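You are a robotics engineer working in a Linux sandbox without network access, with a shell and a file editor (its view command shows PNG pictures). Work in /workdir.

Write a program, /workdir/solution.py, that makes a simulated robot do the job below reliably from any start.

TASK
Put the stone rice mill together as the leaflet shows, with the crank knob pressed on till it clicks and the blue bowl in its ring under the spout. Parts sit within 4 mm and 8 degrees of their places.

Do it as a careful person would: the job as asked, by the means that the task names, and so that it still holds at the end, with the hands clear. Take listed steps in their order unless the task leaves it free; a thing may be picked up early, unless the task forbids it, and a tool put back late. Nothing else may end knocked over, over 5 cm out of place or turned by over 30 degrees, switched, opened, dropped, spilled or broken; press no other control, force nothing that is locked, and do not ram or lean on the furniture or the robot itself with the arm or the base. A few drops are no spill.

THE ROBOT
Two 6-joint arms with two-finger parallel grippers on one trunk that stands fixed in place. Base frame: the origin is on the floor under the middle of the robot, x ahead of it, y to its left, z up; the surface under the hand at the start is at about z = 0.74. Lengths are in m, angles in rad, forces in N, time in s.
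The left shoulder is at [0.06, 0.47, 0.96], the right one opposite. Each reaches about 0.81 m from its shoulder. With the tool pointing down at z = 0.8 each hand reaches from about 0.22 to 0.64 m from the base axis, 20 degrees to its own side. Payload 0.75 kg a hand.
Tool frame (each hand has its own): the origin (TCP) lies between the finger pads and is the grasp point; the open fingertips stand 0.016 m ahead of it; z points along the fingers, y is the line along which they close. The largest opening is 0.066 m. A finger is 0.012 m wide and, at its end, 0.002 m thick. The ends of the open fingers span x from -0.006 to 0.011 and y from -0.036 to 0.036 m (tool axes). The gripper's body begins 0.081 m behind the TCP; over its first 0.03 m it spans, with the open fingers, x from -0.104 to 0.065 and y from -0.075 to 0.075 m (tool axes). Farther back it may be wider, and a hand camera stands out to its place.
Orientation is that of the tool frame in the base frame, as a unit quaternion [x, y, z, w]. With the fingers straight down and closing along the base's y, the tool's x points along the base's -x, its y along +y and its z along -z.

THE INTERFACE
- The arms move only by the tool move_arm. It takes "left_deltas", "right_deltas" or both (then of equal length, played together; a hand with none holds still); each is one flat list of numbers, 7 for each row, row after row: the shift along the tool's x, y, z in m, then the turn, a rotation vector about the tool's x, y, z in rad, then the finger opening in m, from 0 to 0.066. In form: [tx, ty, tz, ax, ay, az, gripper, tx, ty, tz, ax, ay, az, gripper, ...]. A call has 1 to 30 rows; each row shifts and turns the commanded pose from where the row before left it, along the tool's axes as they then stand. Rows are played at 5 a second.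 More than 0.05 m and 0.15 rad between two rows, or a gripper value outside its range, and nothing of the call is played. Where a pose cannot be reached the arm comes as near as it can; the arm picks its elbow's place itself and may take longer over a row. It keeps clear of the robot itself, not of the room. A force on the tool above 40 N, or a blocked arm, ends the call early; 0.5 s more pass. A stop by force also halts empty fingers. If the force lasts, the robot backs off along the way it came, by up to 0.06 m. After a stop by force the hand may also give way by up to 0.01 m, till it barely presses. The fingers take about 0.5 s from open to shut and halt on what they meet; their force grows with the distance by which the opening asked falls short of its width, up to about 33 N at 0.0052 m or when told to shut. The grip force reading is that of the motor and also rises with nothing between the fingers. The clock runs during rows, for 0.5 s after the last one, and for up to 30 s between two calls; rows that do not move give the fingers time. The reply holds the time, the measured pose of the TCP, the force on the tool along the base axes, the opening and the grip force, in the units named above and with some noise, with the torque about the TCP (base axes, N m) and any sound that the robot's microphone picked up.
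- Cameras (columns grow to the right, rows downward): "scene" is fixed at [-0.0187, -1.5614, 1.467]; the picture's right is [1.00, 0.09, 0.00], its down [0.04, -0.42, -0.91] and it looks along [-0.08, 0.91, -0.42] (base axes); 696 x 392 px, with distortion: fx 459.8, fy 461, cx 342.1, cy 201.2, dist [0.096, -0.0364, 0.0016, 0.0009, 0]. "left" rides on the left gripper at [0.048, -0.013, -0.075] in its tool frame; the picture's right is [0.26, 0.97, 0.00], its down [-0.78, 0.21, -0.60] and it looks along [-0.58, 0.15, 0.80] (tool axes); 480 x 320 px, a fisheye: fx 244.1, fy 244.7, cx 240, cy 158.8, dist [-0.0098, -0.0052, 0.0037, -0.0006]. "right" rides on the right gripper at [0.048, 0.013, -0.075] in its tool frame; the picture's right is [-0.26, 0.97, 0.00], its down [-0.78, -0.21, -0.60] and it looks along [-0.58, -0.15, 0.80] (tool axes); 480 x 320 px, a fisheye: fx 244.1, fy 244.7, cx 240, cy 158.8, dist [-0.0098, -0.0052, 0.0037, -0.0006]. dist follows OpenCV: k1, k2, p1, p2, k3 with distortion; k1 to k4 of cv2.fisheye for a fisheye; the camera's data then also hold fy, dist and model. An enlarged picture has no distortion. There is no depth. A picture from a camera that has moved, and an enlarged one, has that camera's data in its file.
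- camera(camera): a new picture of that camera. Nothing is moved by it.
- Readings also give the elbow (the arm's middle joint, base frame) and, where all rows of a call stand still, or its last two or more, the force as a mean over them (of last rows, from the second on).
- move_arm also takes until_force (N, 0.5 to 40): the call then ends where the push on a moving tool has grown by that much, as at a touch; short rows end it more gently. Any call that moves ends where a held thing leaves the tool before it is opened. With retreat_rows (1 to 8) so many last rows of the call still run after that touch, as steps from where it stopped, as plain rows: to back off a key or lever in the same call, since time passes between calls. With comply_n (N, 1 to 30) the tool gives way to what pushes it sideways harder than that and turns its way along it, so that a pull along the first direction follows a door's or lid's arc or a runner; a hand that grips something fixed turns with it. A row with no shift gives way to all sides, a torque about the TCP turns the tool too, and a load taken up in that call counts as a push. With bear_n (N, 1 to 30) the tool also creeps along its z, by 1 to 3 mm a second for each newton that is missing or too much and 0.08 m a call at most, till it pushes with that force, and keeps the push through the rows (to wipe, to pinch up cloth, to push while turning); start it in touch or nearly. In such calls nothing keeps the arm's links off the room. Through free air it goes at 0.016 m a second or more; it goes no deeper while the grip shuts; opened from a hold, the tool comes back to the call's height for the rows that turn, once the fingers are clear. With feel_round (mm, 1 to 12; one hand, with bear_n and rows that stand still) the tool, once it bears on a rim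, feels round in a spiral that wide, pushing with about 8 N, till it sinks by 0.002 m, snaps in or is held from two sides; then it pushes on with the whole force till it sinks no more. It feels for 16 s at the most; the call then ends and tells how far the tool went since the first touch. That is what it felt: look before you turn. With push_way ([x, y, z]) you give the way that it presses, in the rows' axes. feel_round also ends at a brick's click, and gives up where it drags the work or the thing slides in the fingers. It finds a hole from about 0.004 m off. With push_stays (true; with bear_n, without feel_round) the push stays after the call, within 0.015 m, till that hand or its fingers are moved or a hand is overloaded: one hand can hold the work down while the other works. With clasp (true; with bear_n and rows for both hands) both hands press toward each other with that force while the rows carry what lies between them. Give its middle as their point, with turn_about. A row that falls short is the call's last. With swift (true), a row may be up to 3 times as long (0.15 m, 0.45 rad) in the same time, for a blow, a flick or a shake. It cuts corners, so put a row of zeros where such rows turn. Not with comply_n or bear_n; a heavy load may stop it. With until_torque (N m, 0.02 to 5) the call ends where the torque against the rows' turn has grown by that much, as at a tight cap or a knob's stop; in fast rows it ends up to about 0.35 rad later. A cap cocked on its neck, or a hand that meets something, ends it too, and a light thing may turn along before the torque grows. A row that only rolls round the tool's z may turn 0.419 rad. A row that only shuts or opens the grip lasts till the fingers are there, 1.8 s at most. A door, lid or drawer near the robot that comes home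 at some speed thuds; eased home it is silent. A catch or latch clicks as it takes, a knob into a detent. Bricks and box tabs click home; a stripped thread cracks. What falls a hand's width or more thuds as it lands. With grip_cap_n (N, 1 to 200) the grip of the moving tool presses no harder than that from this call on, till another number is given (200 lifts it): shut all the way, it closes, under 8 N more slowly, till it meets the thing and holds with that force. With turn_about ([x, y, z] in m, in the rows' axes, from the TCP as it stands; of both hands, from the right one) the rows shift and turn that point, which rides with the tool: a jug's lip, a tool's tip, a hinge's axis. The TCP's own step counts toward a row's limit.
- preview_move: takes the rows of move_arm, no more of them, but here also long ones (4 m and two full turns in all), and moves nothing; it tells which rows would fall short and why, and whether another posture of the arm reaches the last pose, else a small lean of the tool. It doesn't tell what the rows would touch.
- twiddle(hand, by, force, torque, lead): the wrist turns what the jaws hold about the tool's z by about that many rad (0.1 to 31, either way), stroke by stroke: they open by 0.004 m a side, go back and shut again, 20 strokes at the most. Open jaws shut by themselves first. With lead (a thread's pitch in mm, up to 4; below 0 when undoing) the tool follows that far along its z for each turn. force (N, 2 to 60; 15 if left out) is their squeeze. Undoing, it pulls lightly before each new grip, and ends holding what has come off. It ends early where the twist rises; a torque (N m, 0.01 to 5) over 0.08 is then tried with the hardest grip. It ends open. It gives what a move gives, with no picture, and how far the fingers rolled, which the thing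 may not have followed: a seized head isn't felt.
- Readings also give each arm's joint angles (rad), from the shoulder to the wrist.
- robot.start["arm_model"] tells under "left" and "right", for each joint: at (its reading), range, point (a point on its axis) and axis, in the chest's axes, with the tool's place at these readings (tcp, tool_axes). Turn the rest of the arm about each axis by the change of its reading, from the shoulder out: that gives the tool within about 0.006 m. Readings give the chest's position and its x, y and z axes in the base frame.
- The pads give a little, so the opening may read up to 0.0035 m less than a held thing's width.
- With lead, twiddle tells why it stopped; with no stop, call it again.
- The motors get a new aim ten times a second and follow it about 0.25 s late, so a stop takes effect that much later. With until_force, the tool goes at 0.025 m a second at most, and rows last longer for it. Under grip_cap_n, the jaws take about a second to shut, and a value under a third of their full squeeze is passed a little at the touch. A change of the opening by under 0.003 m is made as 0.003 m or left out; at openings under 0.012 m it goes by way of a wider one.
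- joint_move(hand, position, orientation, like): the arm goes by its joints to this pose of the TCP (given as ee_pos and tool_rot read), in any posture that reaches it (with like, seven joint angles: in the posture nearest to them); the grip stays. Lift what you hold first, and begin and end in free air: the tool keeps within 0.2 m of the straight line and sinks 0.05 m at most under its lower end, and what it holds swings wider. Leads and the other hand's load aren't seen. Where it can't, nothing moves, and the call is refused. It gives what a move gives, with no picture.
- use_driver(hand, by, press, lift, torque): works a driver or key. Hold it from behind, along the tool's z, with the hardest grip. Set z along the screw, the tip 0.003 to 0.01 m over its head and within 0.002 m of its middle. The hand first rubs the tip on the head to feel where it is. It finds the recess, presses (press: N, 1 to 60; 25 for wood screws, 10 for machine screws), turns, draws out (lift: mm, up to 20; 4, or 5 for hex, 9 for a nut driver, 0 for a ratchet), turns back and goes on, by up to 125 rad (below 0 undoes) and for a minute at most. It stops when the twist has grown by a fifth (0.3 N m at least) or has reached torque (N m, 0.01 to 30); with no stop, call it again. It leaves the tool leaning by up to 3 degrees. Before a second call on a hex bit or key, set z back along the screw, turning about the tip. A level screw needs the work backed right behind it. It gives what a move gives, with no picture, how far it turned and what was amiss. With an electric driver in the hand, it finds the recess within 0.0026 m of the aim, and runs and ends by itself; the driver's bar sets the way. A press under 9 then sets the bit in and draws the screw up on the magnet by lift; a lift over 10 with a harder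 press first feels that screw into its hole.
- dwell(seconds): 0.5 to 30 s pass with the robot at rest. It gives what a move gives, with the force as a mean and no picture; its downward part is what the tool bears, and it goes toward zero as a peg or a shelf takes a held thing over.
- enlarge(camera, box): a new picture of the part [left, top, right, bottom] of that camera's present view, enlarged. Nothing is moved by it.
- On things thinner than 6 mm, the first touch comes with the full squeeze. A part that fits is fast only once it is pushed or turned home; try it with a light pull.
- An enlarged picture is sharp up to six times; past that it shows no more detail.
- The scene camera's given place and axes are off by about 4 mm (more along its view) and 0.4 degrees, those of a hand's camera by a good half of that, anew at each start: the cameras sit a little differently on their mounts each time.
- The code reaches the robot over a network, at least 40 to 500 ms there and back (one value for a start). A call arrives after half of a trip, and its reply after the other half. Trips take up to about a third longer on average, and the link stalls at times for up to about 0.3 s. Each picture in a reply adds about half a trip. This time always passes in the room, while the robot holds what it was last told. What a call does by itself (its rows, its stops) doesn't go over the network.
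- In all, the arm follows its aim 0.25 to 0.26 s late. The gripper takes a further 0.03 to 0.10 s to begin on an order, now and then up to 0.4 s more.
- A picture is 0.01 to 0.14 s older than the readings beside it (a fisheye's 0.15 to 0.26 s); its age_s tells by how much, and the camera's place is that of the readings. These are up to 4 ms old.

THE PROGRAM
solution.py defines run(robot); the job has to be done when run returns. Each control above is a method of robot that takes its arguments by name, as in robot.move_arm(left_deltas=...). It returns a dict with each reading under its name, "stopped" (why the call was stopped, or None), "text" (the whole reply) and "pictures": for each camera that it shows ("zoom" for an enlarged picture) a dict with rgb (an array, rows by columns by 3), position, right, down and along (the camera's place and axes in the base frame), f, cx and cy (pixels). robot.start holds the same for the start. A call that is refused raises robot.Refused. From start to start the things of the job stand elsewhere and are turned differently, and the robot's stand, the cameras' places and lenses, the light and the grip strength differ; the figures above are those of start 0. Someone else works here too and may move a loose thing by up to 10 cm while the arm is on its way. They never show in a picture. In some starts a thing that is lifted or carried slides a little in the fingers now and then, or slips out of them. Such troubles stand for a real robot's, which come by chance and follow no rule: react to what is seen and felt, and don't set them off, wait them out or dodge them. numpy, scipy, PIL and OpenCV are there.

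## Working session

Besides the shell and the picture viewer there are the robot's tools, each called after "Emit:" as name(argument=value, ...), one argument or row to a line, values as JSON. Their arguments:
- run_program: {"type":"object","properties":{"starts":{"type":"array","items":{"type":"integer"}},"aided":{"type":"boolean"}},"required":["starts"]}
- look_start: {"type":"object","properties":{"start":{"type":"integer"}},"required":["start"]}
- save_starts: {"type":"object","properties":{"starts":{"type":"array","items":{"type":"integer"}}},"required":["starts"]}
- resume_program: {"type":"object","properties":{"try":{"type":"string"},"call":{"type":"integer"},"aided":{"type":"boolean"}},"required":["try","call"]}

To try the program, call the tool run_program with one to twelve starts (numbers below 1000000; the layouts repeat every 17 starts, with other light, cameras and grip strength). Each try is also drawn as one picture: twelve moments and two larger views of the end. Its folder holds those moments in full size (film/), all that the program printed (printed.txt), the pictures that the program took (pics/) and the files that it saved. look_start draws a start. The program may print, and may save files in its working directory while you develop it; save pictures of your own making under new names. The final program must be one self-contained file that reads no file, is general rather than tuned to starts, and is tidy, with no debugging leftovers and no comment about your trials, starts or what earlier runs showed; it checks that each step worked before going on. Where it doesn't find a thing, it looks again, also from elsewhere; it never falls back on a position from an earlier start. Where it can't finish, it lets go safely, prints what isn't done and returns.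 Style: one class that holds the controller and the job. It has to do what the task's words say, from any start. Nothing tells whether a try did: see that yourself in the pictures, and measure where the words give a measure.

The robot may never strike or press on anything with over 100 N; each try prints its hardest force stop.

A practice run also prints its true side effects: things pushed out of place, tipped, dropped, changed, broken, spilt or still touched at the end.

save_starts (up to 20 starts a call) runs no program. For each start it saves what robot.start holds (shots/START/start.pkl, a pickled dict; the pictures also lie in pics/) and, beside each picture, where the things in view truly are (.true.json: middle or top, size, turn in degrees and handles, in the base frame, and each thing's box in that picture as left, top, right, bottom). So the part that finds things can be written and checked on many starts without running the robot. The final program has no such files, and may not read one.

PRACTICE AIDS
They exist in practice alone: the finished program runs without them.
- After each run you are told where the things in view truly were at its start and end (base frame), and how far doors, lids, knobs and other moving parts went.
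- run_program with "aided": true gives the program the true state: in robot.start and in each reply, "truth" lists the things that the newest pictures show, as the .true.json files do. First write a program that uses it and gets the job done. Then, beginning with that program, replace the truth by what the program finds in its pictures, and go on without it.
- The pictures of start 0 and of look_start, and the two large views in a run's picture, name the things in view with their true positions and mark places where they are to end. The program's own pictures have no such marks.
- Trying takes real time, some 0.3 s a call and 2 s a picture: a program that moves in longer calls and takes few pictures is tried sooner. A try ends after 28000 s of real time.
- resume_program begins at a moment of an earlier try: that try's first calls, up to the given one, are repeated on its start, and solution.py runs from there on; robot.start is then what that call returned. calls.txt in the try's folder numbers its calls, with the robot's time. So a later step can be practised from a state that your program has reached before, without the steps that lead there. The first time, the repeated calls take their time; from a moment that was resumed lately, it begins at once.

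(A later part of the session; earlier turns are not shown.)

```bash
cd /workdir && cat src/e_planning.py
```

```text
# ---------------------------------------------------------------- planning

SIGHT = unit(np.array([-0.48, 0.0, 0.88]))  # the hand camera's clearest way, between the fingers
CAMERA = np.array([0.048, 0.0, -0.075])
WIDE_OPEN = 0.066
FINGER_TIP = 16.5 * MM
CARRY_COST = 1.2
FINGER_SKIN = np.r_[[(x * MM, y * MM, FINGER_TIP) for x in (-3.5, 7.5) for y in (0, 2)], skin(finger(1, 0), 9 * MM)]
LOW_POINTS = np.array([(x * MM, 0, z * MM, 1) for x, z in ((-3.5, 16.5), (7.5, 16.5), (-106, -88), (65, -70))])
LOW_MARGINS = np.array([0, 0, 6.8, 6.8]) * MM
BODY_SKIN = skin(GRIPPER_BODY, 18 * MM)
FOREARM_SHAPE = [block((-40, 40), (-40, 40), (-340, 40))]
WRIST_SHAPE = [block((-40, 40), (-40, 40), (-220, -160))]


def gripper_points(opening):
    one = FINGER_SKIN + opening / 2 * Y
    return np.r_[one, one * [1, -1, 1], BODY_SKIN]


def gripper_body(T, opening):
    return Record(shape=finger(1, opening) + finger(-1, opening) + GRIPPER_BODY + WRIST_SHAPE, pose=T)


def arm_bodies(hand, T, opening):
    return [gripper_body(T, opening), Record(shape=FOREARM_SHAPE, pose=arm_frames(hand, joints(hand, T))[1])]


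def clearance(hand, poses, opening, bodies, load=None, limit=0.03):
    """Room around the arm and its load at each tool pose, beyond a margin that grows up the hand."""
    points = gripper_points(opening)
    margins = np.minimum(0.07 * (FINGER_TIP - points[:, 2]), 10 * MM)
    if load is not None:
        points, margins = np.r_[points, load], np.r_[margins, np.zeros(len(load))]
    room = (distance(bodies, apply(poses, points), limit + 10 * MM) - margins).min(-1)
    elbow, wrist, tool = (origin(T) for T in arm_frames(hand, joints(hand, poses)))
    links = np.concatenate([np.linspace(elbow, wrist, 8), np.linspace(wrist, 0.7 * wrist + 0.3 * tool, 3)])
    return np.minimum(room, distance(bodies, links, limit + 0.05).min(0) - 0.05)


def strain(hand, poses):
    """Cost of the arm's posture at each pose; infinite out of reach."""
    q = joints(hand, poses)
    cost = 0.3 * abs(q[..., 3]) + 0.15 * abs(q[..., 5]) + 6 * np.maximum(0.95 - q[..., 2], 0) ** 2
    return np.where(joint_room(q) > 0, cost + 3 * np.maximum(0.25 - joint_room(q), 0), np.inf)


def viewpoints(hand, target, options):
    """Tool poses that look at the target, for rows of (distance, bearing, elevation, roll).

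    The bearing counts from the way from the shoulder to the target.
    """
    reach, bearing, elevation, roll = np.transpose(options)
    line = spin(Z, heading(target - SHOULDER[hand]) + bearing) @ spin(Y, np.pi / 2 + elevation) @ spin(Z, roll)
    return shift(target) @ line @ shift(-np.multiply.outer(reach, Z)) @ turn_onto(SIGHT, Z) @ shift(-CAMERA)


def straight(start, end, step=5 * MM):
    """Poses along a straight line, without the first."""
    motion = gap(start, end)
    count = int(max(norm(motion[3:]) / step, norm(motion[:3]) / (5 * step))) + 1
    return twist(np.outer(np.arange(1, count + 1) / count, motion), origin(start)) @ start


def sweep(hand, start, end):
    """Poses along which the joints turn evenly while the tool's height changes evenly."""
    a, b = joints(hand, start), joints(hand, end)
    count = int(max(abs(b - a).max() / 0.06, norm(origin(end) - origin(start)) / 0.012)) + 1
    shares = np.arange(1, count + 1)[:, None] / count
    poses = forward(hand, a + shares * (b - a))
    level = poses.copy()
    level[:, 2, 3] = start[2, 3] + shares[:, 0] * (end[2, 3] - start[2, 3])
    return level if joint_room(joints(hand, level)).min() > -0.1 else poses


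def raised(hand, T, height, drawn_in=0.0):
    """The pose lifted to a height and drawn toward the shoulder, further if reach demands it."""
    inward = unit((SHOULDER[hand] - origin(T)) * [1, 1, 0])
    poses = shift(max(height - T[2, 3], 0) * Z + np.outer(drawn_in + np.arange(0, 0.2, 0.005), inward)) @ T
    return poses[np.argmax(joint_room(joints(hand, poses)) > 0)]


def hoisted(hand, path):
    """The path changed for a load that the shoulder can hold but not lift.

    The load stays level and swings outward on the elbow wherever the shoulder would have to rise.
    """
    level = turn_onto(rotate(path, path[0, 2, :3]), Z) @ shift(-origin(path)) @ path
    wrist = origin(path) - HAND_LENGTH * path[:, :3, 2] - SHOULDER[hand]
    wrist[:, 2] += HAND_LENGTH * (path[:, 2, 2] - level[:, 2, 2])
    shoulder = joints(hand, path)[:, 1]
    elbow = rotate(spin(Y, np.maximum.accumulate(np.minimum(shoulder, max(shoulder[[0, -1]])))), UPPER_ARM)
    reach = elbow[:, 0] + np.sqrt(np.maximum(FOREARM ** 2 - (wrist[:, 2] - elbow[:, 2]) ** 2, 0))
    wrist[:, :2] *= (reach / norm(wrist[:, :2]))[:, None]
    return shift(SHOULDER[hand] + wrist) @ level @ shift(HAND_LENGTH * Z)


def route(hand, start, end, opening, bodies, part=None):
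    """The lowest way between two tool poses that keeps the arm and its part clear of the bodies, or None."""
    best, most_spare = None, -np.inf
    load, heavy = part and apply(part.in_hand, part.skin), part and part.weight
    ends = clearance(hand, np.array([start, end]), opening, bodies, load)
    floor = min(start[2, 3], end[2, 3])
    detours = [(0, swing) for swing in (0, 0.1, -0.1, 0.2, -0.2, 0.35)] if heavy else [(0, 0), (0.06, 0), (0.14, 0)]
    for height, (drawn_in, swing) in product((0, 0.03, 0.06, 0.1, 0.14, 0.17, 0.2, 0.25, 0.32), detours):
        if floor + height > 1.25:
            break
        a, b = (raised(hand, T, floor + height, drawn_in) for T in (start, end))
        a = twist(np.r_[swing * np.sign(SHOULDER[hand][1]) * Z, 0, 0, 0], SHOULDER[hand]) @ a
        path = np.concatenate([[start], straight(start, a, 0.012), sweep(hand, a, b), straight(b, end, 0.012)])
        path = hoisted(hand, path) if heavy else path
        q = joints(hand, path)
        if joint_room(q).min() < min(joint_room(q[0]), 0) - 0.1 or heavy and q[:, 2].min() < min(0.7, *q[[0, -1], 2]) - 0.08:
            continue
        tight = np.minimum(*(room - 1 * MM + 0.15 * norm(origin(path) - origin(T)) for room, T in zip(ends, (start, end))))
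        room = clearance(hand, path, opening, bodies, load)
        spare = (room - np.minimum(tight, 18 * MM)).min()
        if spare > 0:
            return path
        if spare > most_spare and (room - np.minimum(tight, 5 * MM)).min() > -2 * MM:
            best, most_spare = path, spare
    return best


def posture_cost(hand, poses, place):
    """Cost of working at each tool pose and of coming down to it, with no obstacle but the place's floor."""
    lean, cant = np.arccos(np.clip(-poses[..., 2, 2], -1, 1)), abs(poses[..., 2, 1])
    room = (poses[..., 2, :] @ LOW_POINTS.T - LOW_MARGINS).min(-1) - place.floor
    cost = 0.5 * lean ** 2 + lean ** 4 + 0.5 * np.maximum(poses[..., 2, 0], 0) + 8 * np.maximum(cant - 0.21, 0)
    fair = (lean < 61 * DEG) & (cant < 0.36) & (room > 0)
    cost[~fair] = np.inf
    if fair.any():
        cost[fair] += np.maximum(strain(hand, poses[fair]), strain(hand, shift(place.lift * Z) @ poses[fair]))
    return cost + place.costs, cramp(room)


def cramp(room):
    return np.where(room > 0.3 * MM, 0.8 * np.clip(1 - room / (6 * MM), 0, 1) ** 2, np.inf)


def best_hold(hand, part, place, grasp, bodies):
    """The cheapest clear way to hold the part by the grasp at the place: its cost, tool pose and opening."""
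    poses = place.poses @ grasp
    costs, least_cramp = posture_cost(hand, poses, place)
    best = Record(cost=np.inf)
    for i, (extra, charge) in product(np.argsort(costs), ((24 * MM, 0.0), (12 * MM, 0.2))):
        if costs[i] + least_cramp[i] + charge < best.cost - 0.05:
            opening = min(part.grasps.width + extra, WIDE_OPEN)
            way = shift(np.outer([0, 0.012, 0.03], Z)) @ poses[i]
            room = clearance(hand, way, opening, [*bodies, changed(part, pose=place.poses[i])], limit=6 * MM).min()
            cost = costs[i] + max(cramp(room), least_cramp[i]) + charge
            if cost < best.cost:
                best = Record(cost=cost, hand=hand, tool=poses[i], pose=place.poses[i], opening=opening)
    return best


def resting_place(part, pose, cost=0.0, dragged=False):
    return Record(poses=pose @ part.likenesses, costs=cost, lift=0.05, seat=False, dragged=dragged,
                  floor=apply(pose, part.skin)[:, 2].min())


def free_places(part, board, bodies):
    """Ways to set the part down on the board, at a few roomy spots within reach."""
    spots = apply(board.pose, grid(span(0.37, 0.015), span(0.14, 0.015), [0]))
    blockers = [changed(body, shape=body.shape[1:]) if body is board else body for body in bodies]
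    room = distance(blockers, spots + np.array([[[0, 0, 0.01]], [[0, 0, 0.05]]]), 0.13).min(0)
    worth = np.minimum(room, part.shape[0].radius + 0.05)
    anchors = [(0.3, 0), (0.33, 0.13), (0.33, -0.13), (0.42, 0.33), (0.42, -0.33), (0.5, 0.2), (0.5, -0.2)]
    anchors += [middle_of(part)[:2]]
    places = []
    for spot in spots[list({(worth - 0.4 * norm(spots[:, :2] - anchor)).argmax() for anchor in anchors})]:
        for rest in part.rests:
            lying = abs(rest[2, 2]) < 0.7
            for yaw in np.arange(0, 360, 20) * DEG if lying or not part.round else [0.0]:
                pose = shift(spot) @ spin(Z, yaw) @ rest
                gap_left = distance(blockers, apply(pose, part.skin) + 0.02 * Z * [[[0]], [[1]]], 0.02).min()
                if gap_left > 8 * MM:
                    places.append(resting_place(part, pose, 1.5 * lying + 40 * (0.02 - gap_left)))
    return places


def drag_places(part, bodies):
    """Ways to turn a heavy part where it rests, and to draw it toward an arm, without lifting it."""
    spot = origin(part.pose)
    inward = min(((shoulder - spot) * [1, 1, 0] for shoulder in SHOULDER.values()), key=norm)
    places = []
    for pull, yaw in product((0, 0.04, 0.08, 0.12), span(100, 20) * DEG):
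        pose = twist(np.r_[yaw * Z, pull * unit(inward)], spot) @ part.pose
        points = apply(straight(part.pose, pose, 0.03), part.skin) + 8 * MM * Z
        if supported(origin(pose), bodies) and distance(bodies, points, 0.01).min() > 5 * MM:
            places.append(resting_place(part, pose, 4 * pull + 0.2 * abs(yaw), dragged=True))
    return places


def can_hoist(part, leg, bodies):
    """Whether there is a way for a heavy part along the leg."""
    hand, load = leg.take.hand, changed(part, in_hand=inverse(leg.take.tool) @ leg.take.pose)
    start = hoisted(hand, shift(np.outer([0, 0.012], Z)) @ leg.take.tool)[1]
    end = shift(leg.place.lift * Z) @ leg.leave.tool
    return leg.place.dragged or route(hand, start, end, part.grasps.width, bodies, load) is not None


def plan_carry(part, places, bodies):
    """First leg of the cheapest chain of carries from the first place to a seat: how to take the part and leave it.

    The chain is sought with costs that leave out the obstacles, which are then looked at only along it.
    """
    grasps, (seats, dragged) = part.grasps.poses, np.array([(place.seat, place.dragged) for place in places]).T
    holds, extra = list(product(HANDS, grasps)), np.tile(part.grasps.costs, 2)
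    table = extra + [np.concatenate([sum(posture_cost(hand, place.poses @ grasps[:, None], place)).min(1)
                                     for hand in HANDS]) for place in places]
    taking, bringing = (np.array([np.concatenate([joints(hand, shift(up * place.lift * Z) @ place.poses[0] @ grasps)[:, 1]
                                                  for hand in HANDS]) for place in places]) for up in (0, 1))
    spots, checked = np.array([origin(place.poses[0]) for place in places]), {}
    while True:
        reached, chains = np.r_[0, np.full(len(places) - 1, np.inf)], [[] for _ in places]
        pending = ~seats
        while pending.any() and reached[pending].min() + CARRY_COST + table[seats].min() < reached[seats].min():
            source = np.where(pending, reached, np.inf).argmin()
            pending[source] = False
            usable = np.flatnonzero(table[source] < np.inf)
            totals = reached[source] + CARRY_COST + table[source, usable] + table[:, usable]
            if part.weight:  # the shoulder may only sink while it bears the part
                totals[np.where(dragged[:, None], source > 0, bringing[:, usable] < taking[source, usable] + 0.02)] = np.inf
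            for p in np.flatnonzero(totals.min(1, initial=np.inf) < reached):
                k = usable[totals[p].argmin()]
                reached[p], chains[p] = totals[p].min(), chains[source] + [(source, k), (p, k)]
        end = np.where(seats, reached, np.inf).argmin()
        chain = chains[end]
        unchecked = [link for link in chain if link not in checked]
        if not chain:
            return None
        if not unchecked:
            legs = [Record(cost=reached[end], take=checked[a], leave=checked[b], place=places[b[0]])
                    for a, b in zip(chain[::2], chain[1::2])]
            blocked = [i for i, leg in enumerate(legs) if part.weight and not can_hoist(part, leg, bodies)]
            if not blocked:
                return legs[0]
            p, k = chain[max(1, 2 * blocked[0])]
            table[np.ix_(norm(spots - spots[p]) < 0.01, [hand == holds[k][0] for hand, _ in holds])] += np.inf
        for p, k in unchecked:
            checked[p, k] = best_hold(holds[k][0], part, places[p], holds[k][1], bodies)
            table[p, k] = checked[p, k].cost + extra[k]


def pokes(tip):
    """Tool poses of all leans that put the shut fingertips at the point."""
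    bearing, tilt, roll = grid(np.arange(0, 360, 15), np.arange(0, 60, 5), [0, 90, -90]).T * DEG
    return shift(tip) @ spin(Z, bearing) @ spin(Y, np.pi - tilt) @ spin(Z, roll) @ shift([-2 * MM, 0, -FINGER_TIP])


def bar_pokes(sign):
    """Tool poses in the stone's frame at which the shut fingers push its bar round, and their costs."""
    touches, costs = [], []
    for x, z, cost in ((86, 30, 0.0), (84, 42, 0.5), (56, 46, 1.5), (-38, 46, 4.0)):
        poses, side = pokes(np.array([x, 0, z]) * MM), -sign * np.sign(x)
        points = apply(poses, skin(finger(1, 0) + finger(-1, 0), 3 * MM))
        nearest = np.where(points[..., 2] < 60 * MM, side * points[..., 1], np.inf).min(1)
        touches += list((shift(np.outer(13 * MM - nearest, side * Y)) @ poses)[nearest > -22 * MM])
        costs += [cost] * (len(touches) - len(costs))
    return np.array(touches), np.array(costs)


def best_poke(touches, costs, poses, bodies):
    """The cheapest hand and touch that serve at all the poses of a part and that are clear at the first."""
    place = Record(floor=0.0, costs=costs, lift=0.02)
    costs = np.array([sum(posture_cost(hand, poses[:, None] @ touches, place)).max(0) for hand in HANDS])
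    for h, k in zip(*np.unravel_index(np.argsort(costs, axis=None)[:np.isfinite(costs).sum()], costs.shape)):
        if clearance(HANDS[h], shift(np.outer([0, 0.015, 0.03], Z)) @ poses[0] @ touches[k], 0.0, bodies).min() > 2.5 * MM:
            return HANDS[h], touches[k]
    raise RuntimeError('there is no way to bring the fingertips there')
```

```bash
cd /workdir && sed -n 1,400p src/f_job.py
```

```text
# ----------------------------------------------------------------- the job

SURE, PLAUSIBLE = 0.48, 0.25  # scores of a part that has been sighted
SAG = 5 * MM  # how far a hand hangs below its aim, midway between the bounds that friction sets


class MillAssembler:
    """Controls both arms and does the job. A step that does not work out raises RuntimeError."""

    def __init__(self, robot):
        self.robot = robot
        self.readings = dict(robot.start)
        self.lens = {hand: robot.start['pictures'][hand] for hand in HANDS}
        self.mount, self.bias = {}, dict.fromkeys(HANDS, 0.0)
        for hand in HANDS:  # the cameras' places are the reference; the tools' readings lie a little off it
            read, camera = self.read_pose(hand), self.told_pose(self.lens[hand])
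            self.mount[hand] = shift(MOUNT[hand]) @ turn(rotation_vector(inverse(read) @ camera))
            self.bias[hand] = apply(read, MOUNT[hand]) - origin(camera)
        self.aim = {hand: self.read_pose(hand) for hand in HANDS}
        self.opening = dict.fromkeys(HANDS, WIDE_OPEN)
        self.load = dict.fromkeys(HANDS, 0.0)  # upward force that each hand is to bring up
        self.lead = dict.fromkeys(HANDS, 0.0)  # how far the joints' aims lie ahead for that
        self.errors = {hand: np.zeros(12) for hand in HANDS}  # six of the joints, six of the camera's mount
        self.white = {hand: np.ones(3) for hand in HANDS}
        self.table = Record(shape=[block((150, 1000), (-1000, 1000), (-40, 0))], pose=shift(0.74 * Z))
        self.mill = Record(shape=MILL, pose=None, round=False)
        self.board = Record(shape=BOARD, pose=None)
        self.leaflet = Record(shape=LEAFLET, pose=None)
        self.parts = {part.name: part for part in leaflet_parts()}
        self.held = {hand: None for hand in HANDS}
        self.clicked = False

    # ---- readings

    def read_pose(self, hand):
        rotation = Rotation.from_quat(self.readings[hand + '_tool_rot']).as_rotvec()
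        return shift(np.array(self.readings[hand + '_ee_pos']) - self.bias[hand]) @ turn(rotation)

    @staticmethod
    def told_pose(picture):
        axes = Rotation.from_matrix(np.c_[picture['right'], picture['down'], picture['along']])
        return shift(picture['position']) @ turn(axes.as_rotvec())

    def corrected(self, hand, T):
        """The true tool pose for one as read."""
        return forward(hand, joints(hand, T) + self.errors[hand][:6])

    def tool(self, hand):
        return self.corrected(hand, self.read_pose(hand))

    def camera_on(self, hand, tool):
        return tool @ self.mount[hand] @ twist(self.errors[hand][6:], np.zeros(3))

    def width(self, hand):
        return self.readings[hand + '_gripper_width']

    # ---- moving

    def play(self, hand, poses):
        """Sends the hand through the true poses, one row each."""
        q = joints(hand, np.array(poses))
        leads = self.load[hand] * jacobian(hand, q)[..., 5] / STIFFNESS
        aims, self.lead[hand] = forward(hand, q + leads - self.errors[hand][:6]), leads[-1]
        for first in range(0, len(aims), 30):
            rows = []
            for aim in aims[first:first + 30]:
                step = inverse(self.aim[hand]) @ aim
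                motion = np.r_[origin(step), rotation_vector(step)]
                motion = (motion / max(1, norm(motion[:3]) / 0.049, norm(motion[3:]) / 0.148)).round(6)
                self.aim[hand] = self.aim[hand] @ shift(motion[:3]) @ turn(motion[3:])
                rows += [*motion.tolist(), self.opening[hand]]
            self.readings.update(self.robot.move_arm(**{hand + '_deltas': rows}))
            self.clicked |= bool(re.search(r'heard.*(click|snap)', self.readings['text'], re.IGNORECASE))
            if self.readings['stopped']:
                self.aim[hand], self.lead[hand] = self.read_pose(hand), 0.0
                raise RuntimeError(f"the {hand} arm was stopped: {self.readings['stopped']}")
            if norm(origin(self.aim[hand]) - origin(self.read_pose(hand))) > 0.12:
                self.pin_aim(hand, shift(2 * SAG * Z) @ self.read_pose(hand))
                raise RuntimeError(f'the {hand} arm fell short of its way')

    def pin_aim(self, hand, aim):
        """Gives the robot the hand's aim outright, so that it is again the one that is reckoned with here."""
        try:
            self.readings.update(self.robot.joint_move(
                hand=hand, position=origin(aim).tolist(), like=self.readings[hand + '_joint angles'],
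                orientation=Rotation.from_matrix(aim[:3, :3]).as_quat().tolist()))
            self.aim[hand], self.lead[hand] = aim, 0.0
        except self.robot.Refused:
            pass

    def aimed(self, hand):
        return forward(hand, joints(hand, self.aim[hand]) + self.errors[hand][:6] - self.lead[hand])

    def follow(self, hand, path, speed):
        """Goes along a dense path at up to speed metres a row, easing in and out."""
        path = np.concatenate([[self.aimed(hand)], path])
        steps = inverse(path[:-1]) @ path[1:]
        effort = np.maximum(norm(origin(steps)) / speed, norm(rotation_vector(steps)) / min(4 * speed, 0.12))
        marks = np.r_[0, np.cumsum(effort + 1e-9)]
        count = int(marks[-1] + 1.5) + 1
        pace = np.minimum(np.minimum(np.arange(1, count + 1), np.arange(count, 0, -1)) / 2.5, 1)
        places = np.interp(np.cumsum(pace) / pace.sum() * marks[-1], marks, np.arange(len(path)))
        index = np.minimum(places.astype(int), len(steps) - 1)
        shares = (places - index)[:, None]
        poses = path[index] @ shift(shares * origin(steps[index])) @ turn(shares * rotation_vector(steps[index]))
        self.play(hand, [*poses, path[-1]])

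    def things(self, *without):
        """Everything on the table whose place is known."""
        bodies = [self.table, Record(shape=STAND, pose=np.eye(4)), self.mill, self.board, self.leaflet, *self.parts.values()]
        skipped = [*without, *self.held.values()]
        return [body for body in bodies if body.pose is not None and not any(body is s for s in skipped)]

    def obstacles(self, hand):
        return self.things() + arm_bodies(other(hand), self.tool(other(hand)), self.width(other(hand)))

    def travel(self, hand, goal):
        part = self.held[hand]
        path = route(hand, self.tool(hand), goal, max(self.width(hand), self.opening[hand]), self.obstacles(hand), part)
        if path is None:
            raise RuntimeError(f'the {hand} arm has no clear way')
        self.follow(hand, shift(SAG * Z) @ path, 0.04 if not part else 0.008 if part.weight else 0.03)

    def foot(self, hand):
        """The point that the hand is steered by, in the tool's frame: the held part's foot, or the tool's origin."""
        return origin(self.held[hand].in_hand) if self.held[hand] else np.zeros(3)

    def miss(self, hand, goal):
        """The motion about the foot that is left until the tool is at the goal."""
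        return gap(self.tool(hand) @ shift(self.foot(hand)), goal @ shift(self.foot(hand)))

    def steer(self, hand, goal, advance, gain=0.7, way=-Z):
        """One small step along the way that also makes up for the error across it; gives the distance left.

        Near the goal the wrist takes over the corrections from the shoulder, whose friction swallows small ones.
        """
        part, error = self.held[hand], self.miss(hand, goal)
        left = error[3:] @ way
        error[3:] -= left * way
        rates = jacobian(hand, joints(hand, self.tool(hand)), self.foot(hand)).T
        ahead = np.linalg.solve(rates, np.r_[0, 0, 0, advance * way])
        bearable = np.array([0.5 * DEG, 0.5 * DEG, (5 if part and part.round else 1) * DEG, 0.1 * MM, 0.1 * MM, 0.1 * MM])
        easy = np.array([0.03, 0.004 + max(left, 0), 0.03, 0.05, 0.05, 0.05]) if way[2] else np.ones(6)
        least = [-1, -ahead[1] if part and part.weight else -1, -1, -1, -1, -1]
        step = lsq_linear(np.r_[rates / bearable[:, None], np.diag(1 / easy)], np.r_[gain * error / bearable, np.zeros(6)],
                          (least, 1), 'bvls').x
        self.play(hand, [forward(hand, joints(hand, self.aimed(hand)) + ahead + step)])
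        return self.miss(hand, goal)[3:] @ way

    def lag(self, hand):
        return origin(self.aimed(hand)) - origin(self.tool(hand)) - SAG * Z

    def approach(self, hand, goal, way=-Z):
        """Comes to the pose in ever shorter steps, which keeps the joints sliding and the hand on its line."""
        left = self.miss(hand, goal)[3:] @ way
        while left > 0.7 * MM:
            left = self.steer(hand, goal, np.clip((left - 5 * MM) / 2, 1.5 * MM, 9 * MM), way=way)
            if self.lag(hand) @ way > 30 * MM:
                raise RuntimeError(f'the {hand} hand met something on its way')

    def press(self, hand, goal, push, gain=0.0):
        """Goes on down until the tool has fallen behind its aim by the push; gives its height over the goal."""
        left, behind = -self.miss(hand, goal)[5], 0.0
        while behind < push and left > -6 * MM:
            step = np.clip(left / 6, 2 * MM, 4 * MM)
            before, left = left, self.steer(hand, goal, step, gain)
            behind = max(0.0, behind + 0.8 * step - (before - left))
        return left

    def wiggle(self, hand, radius):
        """Circles the aim sideways, which frees a part that sticks."""
        angles = np.arange(1, 17) * np.pi / 3
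        radii = radius * np.minimum(np.minimum(np.arange(1, 17), np.arange(15, -1, -1)) / 4, 1)
        self.play(hand, shift(np.c_[radii * np.cos(angles), radii * np.sin(angles), 0 * radii]) @ self.aimed(hand))

    def bear_down(self, hand, slip):
        """Presses straight down, harder and harder, until a click is heard or the hand slips down that far."""
        aim, height = self.aimed(hand), self.tool(hand)[2, 3]
        try:
            for force in range(4, 25, 2):
                if self.clicked or self.tool(hand)[2, 3] < height - slip:
                    break
                self.load[hand] = -force
                self.play(hand, [aim] * 2)
        except RuntimeError as trouble:
            print(f'While pressing: {trouble}.')
            aim = self.aimed(hand)
        self.load[hand] = 0.0
        self.play(hand, [aim] * 2)

    def rise(self, hand, height):
        """Goes up by at least the height."""
        start, part = self.aimed(hand), self.held[hand]
        path = straight(start, raised(hand, start, self.tool(hand)[2, 3] + height + 3 * SAG))
        if part and part.weight:
            self.follow(hand, hoisted(hand, np.r_[[start], path]), 0.006)
        else:
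            self.follow(hand, path, 0.012)

    def set_fingers(self, hand, opening):
        self.opening[hand] = opening
        self.play(hand, [self.aimed(hand)])

    def park(self, hand):
        """Draws the arm back to its own side."""
        side = np.sign(SHOULDER[hand][1])
        goal = shift([0.31, 0.42 * side, 1.08]) @ spin(Z, -0.2 * side) @ spin(Y, np.pi)
        if norm(origin(self.tool(hand)) - origin(goal)) > 0.03:
            self.travel(hand, goal)
            self.pin_aim(hand, self.aim[hand])
        self.clear_view(hand)

    def clear_view(self, hand):
        """Opens empty fingers, which are otherwise in the camera's way."""
        if self.opening[hand] < WIDE_OPEN and not self.held[hand]:
            self.set_fingers(hand, WIDE_OPEN)

    # ---- looking

    def look(self, hand, point, size):
        """An enlarged picture around the point, about size metres across there."""
        lens = self.lens[hand]
        local = apply(inverse(self.camera_on(hand, self.tool(hand))), point)
        middle = np.array([lens['cx'], lens['cy']]) + lens['f'] * angle_between(local, Z) * unit(local[:2])
        half = np.clip(lens['f'] * np.arctan(size / 2 / norm(local)), 36, 155)
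        middle = np.clip(middle, half, np.array(lens['rgb'].shape[1::-1]) - half)
        box = np.r_[middle - half, middle + half].round().astype(int).tolist()
        picture = self.robot.enlarge(camera=hand, box=box)['pictures']['zoom']
        read = self.told_pose(picture) @ inverse(self.mount[hand])
        tool = self.corrected(hand, read)
        fingers = Record(shape=finger(1, self.width(hand)) + finger(-1, self.width(hand)), pose=tool)
        return Record(hand=hand, read=read, tool=tool, pose=self.camera_on(hand, tool), directions={}, colours=None,
                      focal=np.array([picture['f'], picture.get('fy', picture['f'])]),
                      centre=np.array([picture['cx'], picture['cy']]), white=self.white[hand],
                      image=cv2.GaussianBlur(picture['rgb'].astype(np.float32) + 12, (0, 0), 0.7),
                      blockers=[fingers, *arm_bodies(other(hand), self.tool(other(hand)), self.width(other(hand)))])

    def go_to_see(self, hand, target, options):
        """Moves to the first viewpoint that is within reach and clear; tells whether there was one."""
        poses = viewpoints(hand, target, np.array(options, float) * [1, DEG, DEG, DEG])
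        poses = poses[strain(hand, poses) < 2]
        poses = poses[clearance(hand, poses, WIDE_OPEN, self.obstacles(hand)) > 0.025]
        eyes = origin(self.camera_on(hand, poses))
        screens = arm_bodies(other(hand), self.tool(other(hand)), self.width(other(hand)))
        poses = poses[np.min([hit(body, eyes, target - eyes) for body in screens], axis=0) > 0.9]
        for T in poses[:3]:
            try:
                self.travel(hand, T)
                self.clear_view(hand)
                return True
            except RuntimeError:
                pass
        return False

    # ---- calibrating

    def find_mill(self, hand):
        """Looks for the mill base all over the table, from one place after another."""
        for y, bearing in ((0.05, 0), (-0.15, 15), (0.25, -15), (-0.3, -15), (0.4, 15)):
            target = np.array([0.52, y, 0.86])
            if self.go_to_see(hand, target, [(d, bearing, e, 0) for e in (55, 45, 35) for d in (0.38, 0.42, 0.46)]):
                mill = spot_mill(self.look(hand, target, 0.7), self.table.pose[2, 3] + 12 * MM)
                if mill.match > 0.5:
                    self.mill.pose = shift(origin(mill.pose) * [1, 1, 0] + (self.table.pose[2, 3] + 12 * MM) * Z) \
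                        @ spin(Z, heading(mill.pose[:3, 0]))
                    return
        raise RuntimeError('the mill base was not found')

    def calibrate(self):
        """Learns the errors of the joints and camera mounts from views of the mill base."""
        sightings = []
        self.park('right')
        self.find_mill('left')
        for hand in HANDS:
            self.park(other(hand))
            stations = [(0, 50, 0), (35, 40, 35), (30, 65, -35), (-10, 30, -40), (-35, 45, 30), (-30, 65, -30),
                        (0, 28, 0), (0, 68, 40), (15, 50, 0), (-15, 55, 10), (20, 32, -15), (-20, 35, 15)]
            count = 0
            for i, (bearing, elevation, roll) in enumerate(stations):
                target = apply(self.mill.pose, [0.02, 0, 0.1])
                options = [(d, bearing * k, elevation * k + 35 * (1 - k), roll)
                           for k in (1, 0.75, 0.5, 0.25) for d in ((0.26, 0.3, 0.35, 0.4), (0.34, 0.4, 0.46))[i % 2]]
                if count < 8 and self.go_to_see(hand, target, options):
                    view = self.look(hand, target, 0.36)
                    mill = sight_mill(view, self.mill.pose, 0.04 if count > 1 else 0.16)
                    if mill.match > 0.5:
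                        sightings.append((view, inverse(view.pose) @ mill.pose))
                        self.solve_errors(sightings)
                        count += 1
            if count < 5:
                raise RuntimeError(f'the {hand} arm could not be calibrated')
            self.white[hand] = np.median([bed_colour(*s) for s in sightings if s[0].hand == hand], axis=0)
        self.table.pose = shift((self.mill.pose[2, 3] - 12 * MM) * Z)

    def solve_errors(self, sightings):
        """Sets the arms' errors and the mill's place to what explains the sightings best."""
        expected = np.r_[[3 * DEG] * 6, [0.3 * DEG] * 3, 2 * MM, 2 * MM, 4 * MM]
        height = self.table.pose[2, 3] + 12 * MM
        by_hand = {hand: [(view.read, seen) for view, seen in sightings if view.hand == hand] for hand in HANDS}

        def misfit(x):
            self.errors = {'left': x[:12], 'right': x[12:24]}
            self.mill.pose = shift(x[24:27]) @ spin(Z, x[27])
            terms = [x[:12] / expected, x[12:24] / expected, [(x[26] - height) / (2 * MM)]]
            for hand, pairs in by_hand.items():
                if pairs:
                    read, seen = np.swapaxes(pairs, 0, 1)
                    error = inverse(self.mill.pose) @ self.camera_on(hand, self.corrected(hand, read)) @ seen
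                    terms += [rotation_vector(error).ravel() / (0.25 * DEG),
                              (apply(error, 0.1 * Z) - 0.1 * Z).ravel() / (0.6 * MM)]
            return np.concatenate(terms)

        guess = np.r_[self.errors['left'], self.errors['right'], origin(self.mill.pose), heading(self.mill.pose[:3, 0])]
        misfit(least_squares(misfit, guess, loss='soft_l1', x_scale=0.01, max_nfev=25).x)

    # ---- finding

    def visit(self, hand, target):
        """Takes a hand's camera to where it has a wide view of the target."""
        self.park(other(hand))
        return self.go_to_see(hand, target, [(d, 0, e, 0) for e in (65, 55, 45, 35) for d in (0.36, 0.42)])

    def find_board(self):
        """Finds the board from views of both its ends; the leaflet stands behind it."""
        views = []
        for hand in HANDS[::-1]:
            for x, y in ((0.58, 0.36), (0.38, 0.33)):
                target = np.array([x, self.mill.pose[1, 3] + y * np.sign(SHOULDER[hand][1]), self.mill.pose[2, 3]])
                if self.visit(hand, target):
                    views.append(self.look(hand, target, 0.55))
        self.board.pose = self.leaflet.pose = spot_board(views, self.mill).pose

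    def levels(self):
        """Heights of the top faces on which a part may rest."""
        return self.mill.pose[2, 3] + np.array([-12, 0, 11, 98, 112, 150]) * MM

    def scan(self, hand, target, size):
        """Looks around the target for the parts that are not well known, and closely at each likely spot."""
        wide, height = self.look(hand, target, size), self.mill.pose[2, 3]
        for part in sorted(self.parts.values(), key=lambda part: -part.radius):
            if part.score > SURE:
                continue
            known = [body for body in self.parts.values() if body.score > SURE] + [self.mill]
            points = [on_level(wide, pixel, height + 0.015) for pixel in colour_spots(wide, part, known, height)]
            points = [p for p in points if (abs(apply(inverse(self.board.pose), p)[:2] - [0, 0.02]) < [0.56, 0.3]).all()]
            for point in points[:3]:
                view = self.look(hand, point, 3 * part.radius + 0.03)
                rivals = [rival for rival in self.parts.values() if rival is part or rival.score <= SURE
                          and rival.colours == part.colours]
                best = max((identify(rival, view, point, self.things(*rivals), self.levels()) for rival in rivals),
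                           key=lambda body: body.score)
                if best.score > max(PLAUSIBLE, self.parts[best.name].score):
                    self.parts[best.name].pose, self.parts[best.name].score = best.pose, best.score
                if part.score > SURE:
                    break

    def survey(self):
        """Looks from one place after another until all loose parts are found."""
        stations = [(hand, x, y * np.sign(SHOULDER[hand][1]))
                    for places in (((-0.08, 0.28), (0.1, 0.3), (-0.12, 0.06)), ((-0.14, 0.42), (0.1, 0.46), (0.14, 0.1)),
                                   ((-0.2, 0.2), (0.0, 0.15), (-0.1, -0.15), (0.2, 0.3)))
                    for hand in HANDS for x, y in places]
        for number, (hand, x, y) in enumerate(stations):
            if all(part.score > (SURE if number < 12 else PLAUSIBLE) for part in self.parts.values()):
                break
            target = origin(self.board.pose) + [x, y, 0]
            if self.visit(hand, target):
                self.scan(hand, target, 0.5)
        for part in self.parts.values():
            if part.pose is None:
                raise RuntimeError(f'the {part.name} was not found')
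            part.score = 1.0

    def refresh(self, hand, part):
        """Takes a close look at a resting part; searches for it if it is no longer where it was."""
        point = middle_of(part)
        view = self.look(hand, point, 2.4 * part.radius + 0.04)
        body = changed(part)
        settle(body, [view], self.things(part), 10 * MM)
        if body.score < SURE:
            body = identify(part, view, point, self.things(part), self.levels())
        if body.score > PLAUSIBLE:
            part.pose = body.pose
        else:
            self.seek(part, point)

    def seek(self, part, point):
        """Searches for a part that is lost, first around the point."""
        part.pose, part.score = None, 0.0
        for hand in sorted(HANDS, key=lambda hand: norm(SHOULDER[hand] - point)):
            if part.score <= SURE and self.visit(hand, point):
                self.scan(hand, point, 0.35)
        self.survey()

    def review(self):
        """Makes sure, from where the arms are parked, that the things are still where they were."""
        for hand in HANDS:
            self.park(hand)
```

```bash
cd /workdir && sed -n 401,800p src/f_job.py
```

```text
        self.survey()
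        for part in self.parts.values():
            point, others = middle_of(part), self.things(part)
            hand = 'left' if point[1] > -0.03 else 'right'
            if not part.seated and self.faces(hand, point):
                view, body = self.look(hand, point, 3 * part.radius + 0.05), changed(part)
                if share_in_view(part, view, others) > 0.7:
                    settle(body, [view], others, 8 * MM)
                    if body.score < PLAUSIBLE:
                        self.seek(part, point)

    def faces(self, hand, point):
        """Whether the point lies well within the view of the hand's camera."""
        local = apply(inverse(self.camera_on(hand, self.tool(hand))), point)
        return (abs(angle_between(local, Z) * unit(local[:2])) < [0.85, 0.55]).all()

    def sight_load(self, hand, views, *targets):
        """Fits the held part, which may have slid in the fingers, and the bodies that it is to meet."""
        part, tool = self.held[hand], views[0].tool
        others = self.things(*(target.source for target in targets))
        trials = []
        for reach in (0, 4 * MM, 14 * MM):
            load, *rest = trial = [changed(part, pose=tool @ part.in_hand), *map(changed, targets)]
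            if reach:
                slides = grid([0], span(reach / 0.035, 2 * DEG), [0], span(reach, 1.5 * MM), [0], span(reach, 1.5 * MM))
                search(load, views, tool @ twist(slides, np.zeros(3)) @ inverse(tool), [*others, *rest], 4.0)
            for _ in range(2):
                fit([(load, slack(np.array([1, 3, 1]) * DEG, np.array([2, 1, 2]) * MM, tool)),
                     *((target, target.slack) for target in rest)], views, others)
            trials.append(trial)
            if load.match > (0.6 if reach else 0.75):
                break
        load, *rest = max(trials, key=lambda trial: trial[0].match)
        part.pose, part.match, part.in_hand = load.pose, load.match, inverse(tool) @ load.pose
        return rest

    # ---- carrying

    def seat_pose(self, part, parent):
        """Where the part belongs, given its parent; the stone's bar points away from the spout."""
        return shift(apply(parent.pose, part.mouth) - part.depth * Z) @ spin(Z, heading(-self.mill.pose[:3, 0]))

    def parent(self, part):
        return self.parts.get(part.parent, self.mill)

    def seat_places(self, part):
        """The part's seat; the stone may be set on at any turn, since it can be turned on its pivot."""
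        seat, turns = self.seat_pose(part, self.parent(part)), spin(Z, np.arange(0, 360, 15 if part.round else 360) * DEG)
        places = []
        for yaw in [0.0] if part.round else np.arange(-180, 180, 5) * DEG:
            bar_end = apply(seat @ spin(Z, np.linspace(0, yaw)), 0.09 * X)  # it is hard to push where it is far away
            places.append(Record(poses=seat @ spin(Z, yaw) @ turns, seat=True, dragged=False, floor=0.0,
                                 costs=(yaw != 0) * (0.3 + 0.3 * abs(yaw) + 20 * max(bar_end[:, 0].max() - 0.55, 0)),
                                 lift=part.depth + (0.02 if part.weight else 0.03)))
        return places

    def plan(self, part):
        """The next leg of the part's way: straight to its seat or, if that is awkward, to a spot on the board."""
        bodies, places = self.things(part), [resting_place(part, part.pose), *self.seat_places(part)]
        leg = plan_carry(part, places, bodies)
        if leg is None or leg.cost > 2.5 * CARRY_COST:
            places += free_places(part, self.board, bodies[2:]) + (drag_places(part, bodies) if part.weight else [])
            leg = plan_carry(part, places, bodies)
        if leg is None:
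            raise RuntimeError(f'there is no way to carry the {part.name}')
        return leg

    def pick(self, part, hold):
        """Takes hold of the part; tells whether it was still where the hold expects it."""
        hand, part.pose = hold.hand, hold.pose
        self.park(other(hand))
        self.opening[hand] = hold.opening
        top = apply(part.pose, part.skin)[:, 2].max()
        self.travel(hand, raised(hand, hold.tool, max(top + 0.03, hold.tool[2, 3] + 0.04)))
        self.refresh(hand, part)
        if (norm(middle_of(part) - apply(hold.pose, part.shape[0].middle)) > 12 * MM
                or angle_between(part.pose[:3, 2], hold.pose[:3, 2]) > 12 * DEG):
            return False
        part.pose = min(part.pose @ part.likenesses, key=lambda pose: norm(gap(pose, hold.pose)[:3]))
        self.approach(hand, part.pose @ inverse(hold.pose) @ hold.tool)
        self.set_fingers(hand, 0.0)
        planned = inverse(hold.tool) @ hold.pose
        off = inverse(self.tool(hand)) @ part.pose @ inverse(planned)
        slide = np.r_[rotation_vector(off), origin(off)] * [0, 1, 0, 1, 0, 1]  # the fingers take out the rest
        part.in_hand, self.held[hand] = twist(slide, np.zeros(3)) @ planned, part
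        self.check_grip(hand)
        return True

    def check_grip(self, hand):
        part = self.held[hand]
        if not -5 * MM < self.width(hand) - part.grasps.width < 3 * MM:
            raise RuntimeError(f'the {part.name} is not rightly in the fingers')

    def load_view(self, hand, camera, points):
        """A picture, by either hand's camera, that shows the held part and the points."""
        part = self.held[hand]
        points = np.r_[apply(self.tool(hand) @ part.in_hand, part.skin), points]
        middle = (points.min(0) + points.max(0)) / 2
        return self.look(camera, middle, max(0.11, 2 * norm(points - middle).max() + 0.02))

    def aligned(self, hand, pose):
        """The tool pose that brings the held part to the pose; a round part's turn about its axis is left as it is."""
        part = self.held[hand]
        now = self.tool(hand) @ part.in_hand
        if part.round:
            pose = shift(origin(pose)) @ turn_onto(now[:3, 2], pose[:3, 2]) @ shift(-origin(now)) @ now
        return pose @ inverse(part.in_hand)

    def release(self, hand, opening):
        """Eases the arm, lets go and draws the hand up and away."""
        part, tool = self.held[hand], self.tool(hand)
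        self.load[hand] = 0.0
        self.play(hand, [shift(2 * MM * Z) @ tool] * 2)
        part.pose, self.held[hand] = tool @ part.in_hand, None
        self.set_fingers(hand, opening)
        self.rise(hand, apply(part.pose, part.skin)[:, 2].max() - tool[2, 3] + 0.03)

    def watch(self, hand, target, elevations=(25, 35)):
        """Sets the other hand's camera beside the target; gives the hands whose cameras now see it."""
        options = [(d, b, e, 0) for d in (0.24, 0.3, 0.37, 0.44, 0.52) for e in elevations for b in (0, 20, -20, 40, -40)]
        return [hand, other(hand)] if self.go_to_see(other(hand), target, options) else [hand]

    def set_down(self, hand, hold):
        """Stands or lays the held part on the board."""
        part = self.held[hand]
        self.travel(hand, shift(0.04 * Z) @ hold.pose @ inverse(part.in_hand))
        cameras = self.watch(hand, origin(hold.pose) + 0.04 * Z)
        self.check_grip(hand)
        self.sight_load(hand, [self.load_view(hand, camera, np.zeros((0, 3))) for camera in cameras])
        goal = self.aligned(hand, hold.pose)
        self.approach(hand, shift(4 * MM * Z) @ goal)
        self.press(hand, goal, 3 * MM)
        self.release(hand, hold.opening)
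        part.pose = shift((origin(part.pose) - origin(hold.pose)) * [1, 1, 0]) @ hold.pose

    def put_aside(self, hand):
        """Sets the held part down on a free spot of the board, from where it can be taken anew."""
        part, bodies = self.held[hand], self.things()
        part.pose = self.tool(hand) @ part.in_hand
        hold = min((best_hold(hand, part, place, inverse(part.in_hand), bodies)
                    for place in free_places(part, self.board, bodies[2:])), key=lambda hold: hold.cost, default=None)
        if hold is None or hold.cost == np.inf:
            raise RuntimeError(f'there is no free spot for the {part.name}')
        self.rise(hand, part.depth + 0.02)
        self.park(other(hand))
        self.set_down(hand, hold)

    def drag(self, hand, hold):
        """Slides the held part over the board, with half of its weight taken off."""
        self.load[hand] = self.held[hand].weight / 2
        self.follow(hand, shift(SAG * Z) @ straight(self.tool(hand), hold.tool), 0.004)
        self.release(hand, hold.opening)

    # ---- fitting

    def sight_seat(self, hand, cameras, target, pose):
        """Looks at the held part and its target, the parent as last seen; gives the tool pose that seats the part."""
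        part = self.held[hand]
        around = apply(target.pose, part.mouth) + grid([-1, 1], [-1, 1], [0]) * (0.045 if part.parent == 'mill' else 0.02)
        self.play(hand, [self.aimed(hand)] * 2)  # lets the arm come to rest
        self.check_grip(hand)
        seen, = self.sight_load(hand, [self.load_view(hand, camera, around) for camera in cameras], target)
        if part.match < 0.3 or seen.seen > 15 and seen.match < 0.35:
            raise RuntimeError(f'the {part.name} and its seat could not be lined up')
        target.pose = seen.pose
        return self.aligned(hand, shift(origin(self.seat_pose(part, target)) - origin(pose)) @ pose)

    def lower_in(self, hand, goal):
        """Lowers the held part into its seat by feel, and frees it where it sticks."""
        part = self.held[hand]
        self.approach(hand, shift((part.depth - 0.5 * MM) * Z) @ goal)
        left, tries = self.press(hand, goal, 3 * MM), 0
        while left > 2 * MM and tries < 3:
            before, entered = left, left < part.depth - 5 * MM
            self.wiggle(hand, (2 + tries) * MM)
            left = self.press(hand, goal, (3 if entered else 1.5) * MM)
            tries = 0 if left < before - 2 * MM else tries + 1

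    def insert(self, hand, hold, lift):
        """Lines the held part up over its seat, lowers it in and lets go."""
        part = self.held[hand]
        parent = self.parent(part)
        above, lean = shift(lift * Z) @ hold.pose @ inverse(part.in_hand), (1.2 if parent.round else 0.3) * DEG
        aside = min(rotate(parent.pose, part.lead_ins), key=lambda aside: strain(hand, shift(aside) @ above) + 20 * norm(aside)
                    + cramp(clearance(hand, shift(aside - 0.02 * Z) @ above, self.width(hand), self.things())))
        self.travel(hand, shift(aside + SAG * Z) @ above)
        cameras = self.watch(hand, origin(hold.pose) + part.depth * Z)
        target = changed(parent, source=parent, slack=slack([lean, lean, 1 * DEG], 1 * MM))
        seated_tool = partial(self.sight_seat, hand, cameras, target, hold.pose)
        goal = shift((part.depth + 14 * MM) * Z) @ seated_tool()
        self.approach(hand, shift(aside) @ goal)
        if aside.any():
            self.approach(hand, goal, -unit(aside))
        self.lower_in(hand, seated_tool())
        miss = self.miss(hand, seated_tool())
        if -miss[5] > max(0.45 * part.depth, 2.5 * MM) or norm(miss[3:5]) > 5 * MM:
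            raise RuntimeError(f'the {part.name} did not go in')
        if part.name == 'knob':
            self.clicked = False
            self.bear_down(hand, 3 * MM)
        self.release(hand, hold.opening)
        seat = self.seat_pose(part, parent)
        part.pose = seat @ spin(Z, heading(rotate(inverse(seat), part.pose[:3, 0])))
        self.confirm(part, cameras[-1])

    def confirm(self, part, hand):
        """Checks by sight that the part has stayed in its seat."""
        body, parent = changed(part), changed(self.parent(part))
        others = self.things(part, self.parent(part))
        view = self.look(hand, apply(parent.pose, part.mouth), 3 * part.radius + 0.06)
        heights = grid(span(3 * MM, 1 * MM), span(3 * MM, 1 * MM), np.arange(-3 * MM, part.depth, 1 * MM))
        search(body, [view], shift(heights), [parent, *others])
        fit([(body, slack(1 * DEG, 1 * MM)), (parent, slack(0.5 * DEG, 1 * MM))], [view], others)
        part.seated = body.match > 0.35 and (body.pose - self.seat_pose(part, parent))[2, 3] < 3.5 * MM
        if not part.seated:
            part.pose = body.pose
            raise RuntimeError(f'the {part.name} did not stay in its seat')

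    def press_knob(self):
        """Presses the knob, which sits on the pin, with shut fingers until it clicks."""
        knob = self.parts['knob']
        hand, touch = best_poke(pokes(21 * MM * Z), 0.0, shift(np.outer([0.02, 0], Z)) @ knob.pose, self.things())
        self.park(other(hand))
        self.opening[hand] = 0.0
        self.travel(hand, shift(0.04 * Z) @ knob.pose @ touch)
        body = changed(knob)
        views = [self.look(camera, middle_of(knob), 0.11) for camera in self.watch(hand, middle_of(knob))]
        fit([(body, slack(0, 2 * MM))], views, self.things(knob))
        self.approach(hand, shift(6 * MM * Z) @ body.pose @ touch)
        self.press(hand, body.pose @ touch, 3 * MM)
        self.bear_down(hand, 8 * MM)
        self.rise(hand, 0.03)
        if not self.clicked:
            raise RuntimeError('the knob did not click')

    # ---- turning the stone

    def sight_stone(self, hand, reach):
        """Measures how the stone is turned on its pivot, with all that it carries; gives the turn that is left."""
        stone = self.parts['stone']
        view = self.look(hand, apply(stone.pose, [0.02, 0, 0.05]), 0.22)
        others, nudges = self.things(stone), twist(np.outer(span(7 * DEG, 1 * DEG), np.r_[Z, 0, 0, 0]), origin(stone.pose))
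        body = max((changed(stone, pose=stone.pose @ spin(Z, yaw)) for yaw in span(reach, 12 * DEG)),
                   key=lambda body: search(body, [view], nudges, others, 3.0))
        fit([(body, slack([0, 0, 2 * DEG], 1 * MM))], [view], others)
        if body.match < 0.3:
            raise RuntimeError('the stone is not where it should be')
        self.note_turn(heading(rotate(inverse(stone.pose), body.pose[:3, 0])))
        return heading(rotate(inverse(stone.pose), -self.mill.pose[:3, 0]))

    def note_turn(self, angle):
        motion = twist(np.r_[angle * Z, 0, 0, 0], origin(self.parts['stone'].pose))
        for part in self.parts.values():
            if part.seated and part.name not in ('peg', 'bush', 'bowl'):
                part.pose = motion @ part.pose

    def push_bar(self, angle):
        """Turns the stone by about the angle with shut fingers at its bar, while the other hand watches."""
        stone, sign = self.parts['stone'], np.sign(angle)
        start, done, aim = stone.pose, -sign * 12 * DEG, angle - sign * 3 * DEG
        hand, touch = best_poke(*bar_pokes(sign), start @ spin(Z, [done, angle / 2, angle]), self.things())
        self.park(other(hand))
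        self.opening[hand] = 0.0
        self.travel(hand, shift(0.04 * Z) @ start @ spin(Z, done) @ touch)
        watched = len(self.watch(hand, apply(start, 0.05 * Z), (50, 35))) > 1
        self.approach(hand, start @ spin(Z, done) @ touch)
        for _ in range(3 if watched else 1):
            while sign * (aim - done) > 0.3 * DEG:
                pose = start @ spin(Z, done)
                way = sign * unit(np.cross(Z, origin(pose @ touch) - origin(pose)))
                if self.lag(hand) @ way > 0.09:
                    break
                step = np.clip(abs(aim - done) / 2, 0.7 * DEG, 6 * DEG) * norm(origin(touch)[:2])
                height = np.clip(self.miss(hand, pose @ touch)[5], -7 * MM, 3 * MM)  # friction holds the fingers
                self.steer(hand, shift(-height * Z) @ pose @ touch, step, way=way)
                done = wrap(heading(apply(inverse(start), origin(self.tool(hand)))) - heading(origin(touch)))
                if sign * done > 0:
                    self.note_turn(done - heading(rotate(inverse(start), stone.pose[:3, 0])))
            if watched:
                self.sight_stone(other(hand), 12 * DEG)
                aim = done + np.clip(angle - heading(rotate(inverse(start), stone.pose[:3, 0])), -12 * DEG, 12 * DEG)
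        self.play(hand, [shift(SAG * Z) @ twist(np.r_[-sign * 8 * DEG * Z, 0, 0, 0], origin(start)) @ self.tool(hand)])
        self.rise(hand, 0.05)

    def turn_stone(self, tolerance):
        """Turns the stone until its bar points away from the spout."""
        hand = min(HANDS, key=lambda hand: norm(SHOULDER[hand] - origin(self.mill.pose)))
        for _ in range(9):
            self.visit(hand, apply(self.parts['stone'].pose, 0.04 * Z))
            left = self.sight_stone(hand, np.pi)
            if abs(left) < tolerance:
                return
            self.push_bar(np.clip(left, -50 * DEG, 50 * DEG))
        raise RuntimeError('the stone could not be turned to its place')

    # ---- the whole job

    def still_holds(self, hand):
        """Whether the part is still in the fingers, by their opening and by sight."""
        part = self.held[hand]
        if self.width(hand) < part.grasps.width - 6 * MM:
            return False
        view = self.load_view(hand, hand, np.zeros((0, 3)))
        self.sight_load(hand, [view])
        return part.grasps.width > 6 * MM or rate(part, view, self.things()) > PLAUSIBLE

    def deliver(self, leg):
        """Takes the held part to the leg's end, trying again for as long as it stays in the fingers."""
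        hand, part = leg.take.hand, self.held[leg.take.hand]
        self.load[hand] = part.weight
        for number in range(7 if part.weight else 4):
            try:
                self.rise(hand, (part.depth if number else 0.0) + (0.0 if part.weight else 0.03))
                self.check_grip(hand)
                return self.insert(hand, leg.leave, leg.place.lift) if leg.place.seat else self.set_down(hand, leg.leave)
            except RuntimeError as trouble:
                if not self.held[hand] or not self.still_holds(hand):
                    raise
                print(f'Trying again: {trouble}.')
        if not part.weight:
            self.put_aside(hand)
        raise RuntimeError(f'the {part.name} could not be brought to its place')

    def assemble(self, part):
        """Brings the part to its seat, leg by leg."""
        for _ in range(7):
            if part.seated:
                return
            self.review()
            leg = self.plan(part)
            if self.pick(part, leg.take):
                if leg.place.dragged:
                    self.drag(leg.take.hand, leg.leave)
                else:
                    self.deliver(leg)
        raise RuntimeError(f'the {part.name} does not get to its seat')

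    def let_go(self, hand):
        """Lowers what the hand holds onto whatever is below, opens the fingers and lifts the hand clear."""
        part = self.held[hand]
        if part and self.still_holds(hand):
            points = apply(self.tool(hand) @ part.in_hand, part.skin)
            drop = min(hit(body, points, -Z + 0 * points).min() for body in self.things())
            self.press(hand, shift(-min(drop, 0.3) * Z) @ self.tool(hand), 3 * MM)
        if part:
            self.release(hand, min(part.grasps.width + 0.02, WIDE_OPEN))
            part.pose, part.score = None, 0.0
        elif clearance(hand, self.tool(hand), self.width(hand), self.things()) < 0.02:
            self.load[hand] = 0.0
            self.rise(hand, 0.05)

    def clear_hands(self):
        """Leaves both hands empty and out of the way, as far as that can be done."""
        for step, hand in product((self.let_go, self.let_go, self.park, self.park), HANDS):
            try:
                step(hand)
            except (RuntimeError, self.robot.Refused) as trouble:
                print(f'While clearing the hands: {trouble}.')

    def persist(self, step):
        """Does the step; after a trouble it clears the hands and tries again. Tells whether it worked."""
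        for _ in range(5):
            try:
                step()
                return True
            except (RuntimeError, self.robot.Refused) as trouble:
                print(f'Trouble: {trouble}.')
                self.clear_hands()
        return False

    def steps(self):
        """The job's steps in their order, each with what it achieves."""
        yield 'calibrating on the mill base', self.calibrate
        yield 'finding the board', self.find_board
        for part in self.parts.values():
            yield f'fitting the {part.name}', partial(self.assemble, part)
            if part.name == 'stone':
                yield 'turning the stone to its place', partial(self.turn_stone, 1.2 * DEG)
            if part.name == 'knob':
                yield 'pressing the knob till it clicks', lambda: self.clicked or self.press_knob()
                yield 'checking the turn of the stone', partial(self.turn_stone, 2 * DEG)

    def run(self):
        steps = list(self.steps())
        while steps and self.persist(steps[0][1]):
            steps.pop(0)
        self.clear_hands()
        print(f"Not done: {', '.join(name for name, _ in steps)}." if steps else 'The mill is put together.')


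def run(robot):
    MillAssembler(robot).run()
```

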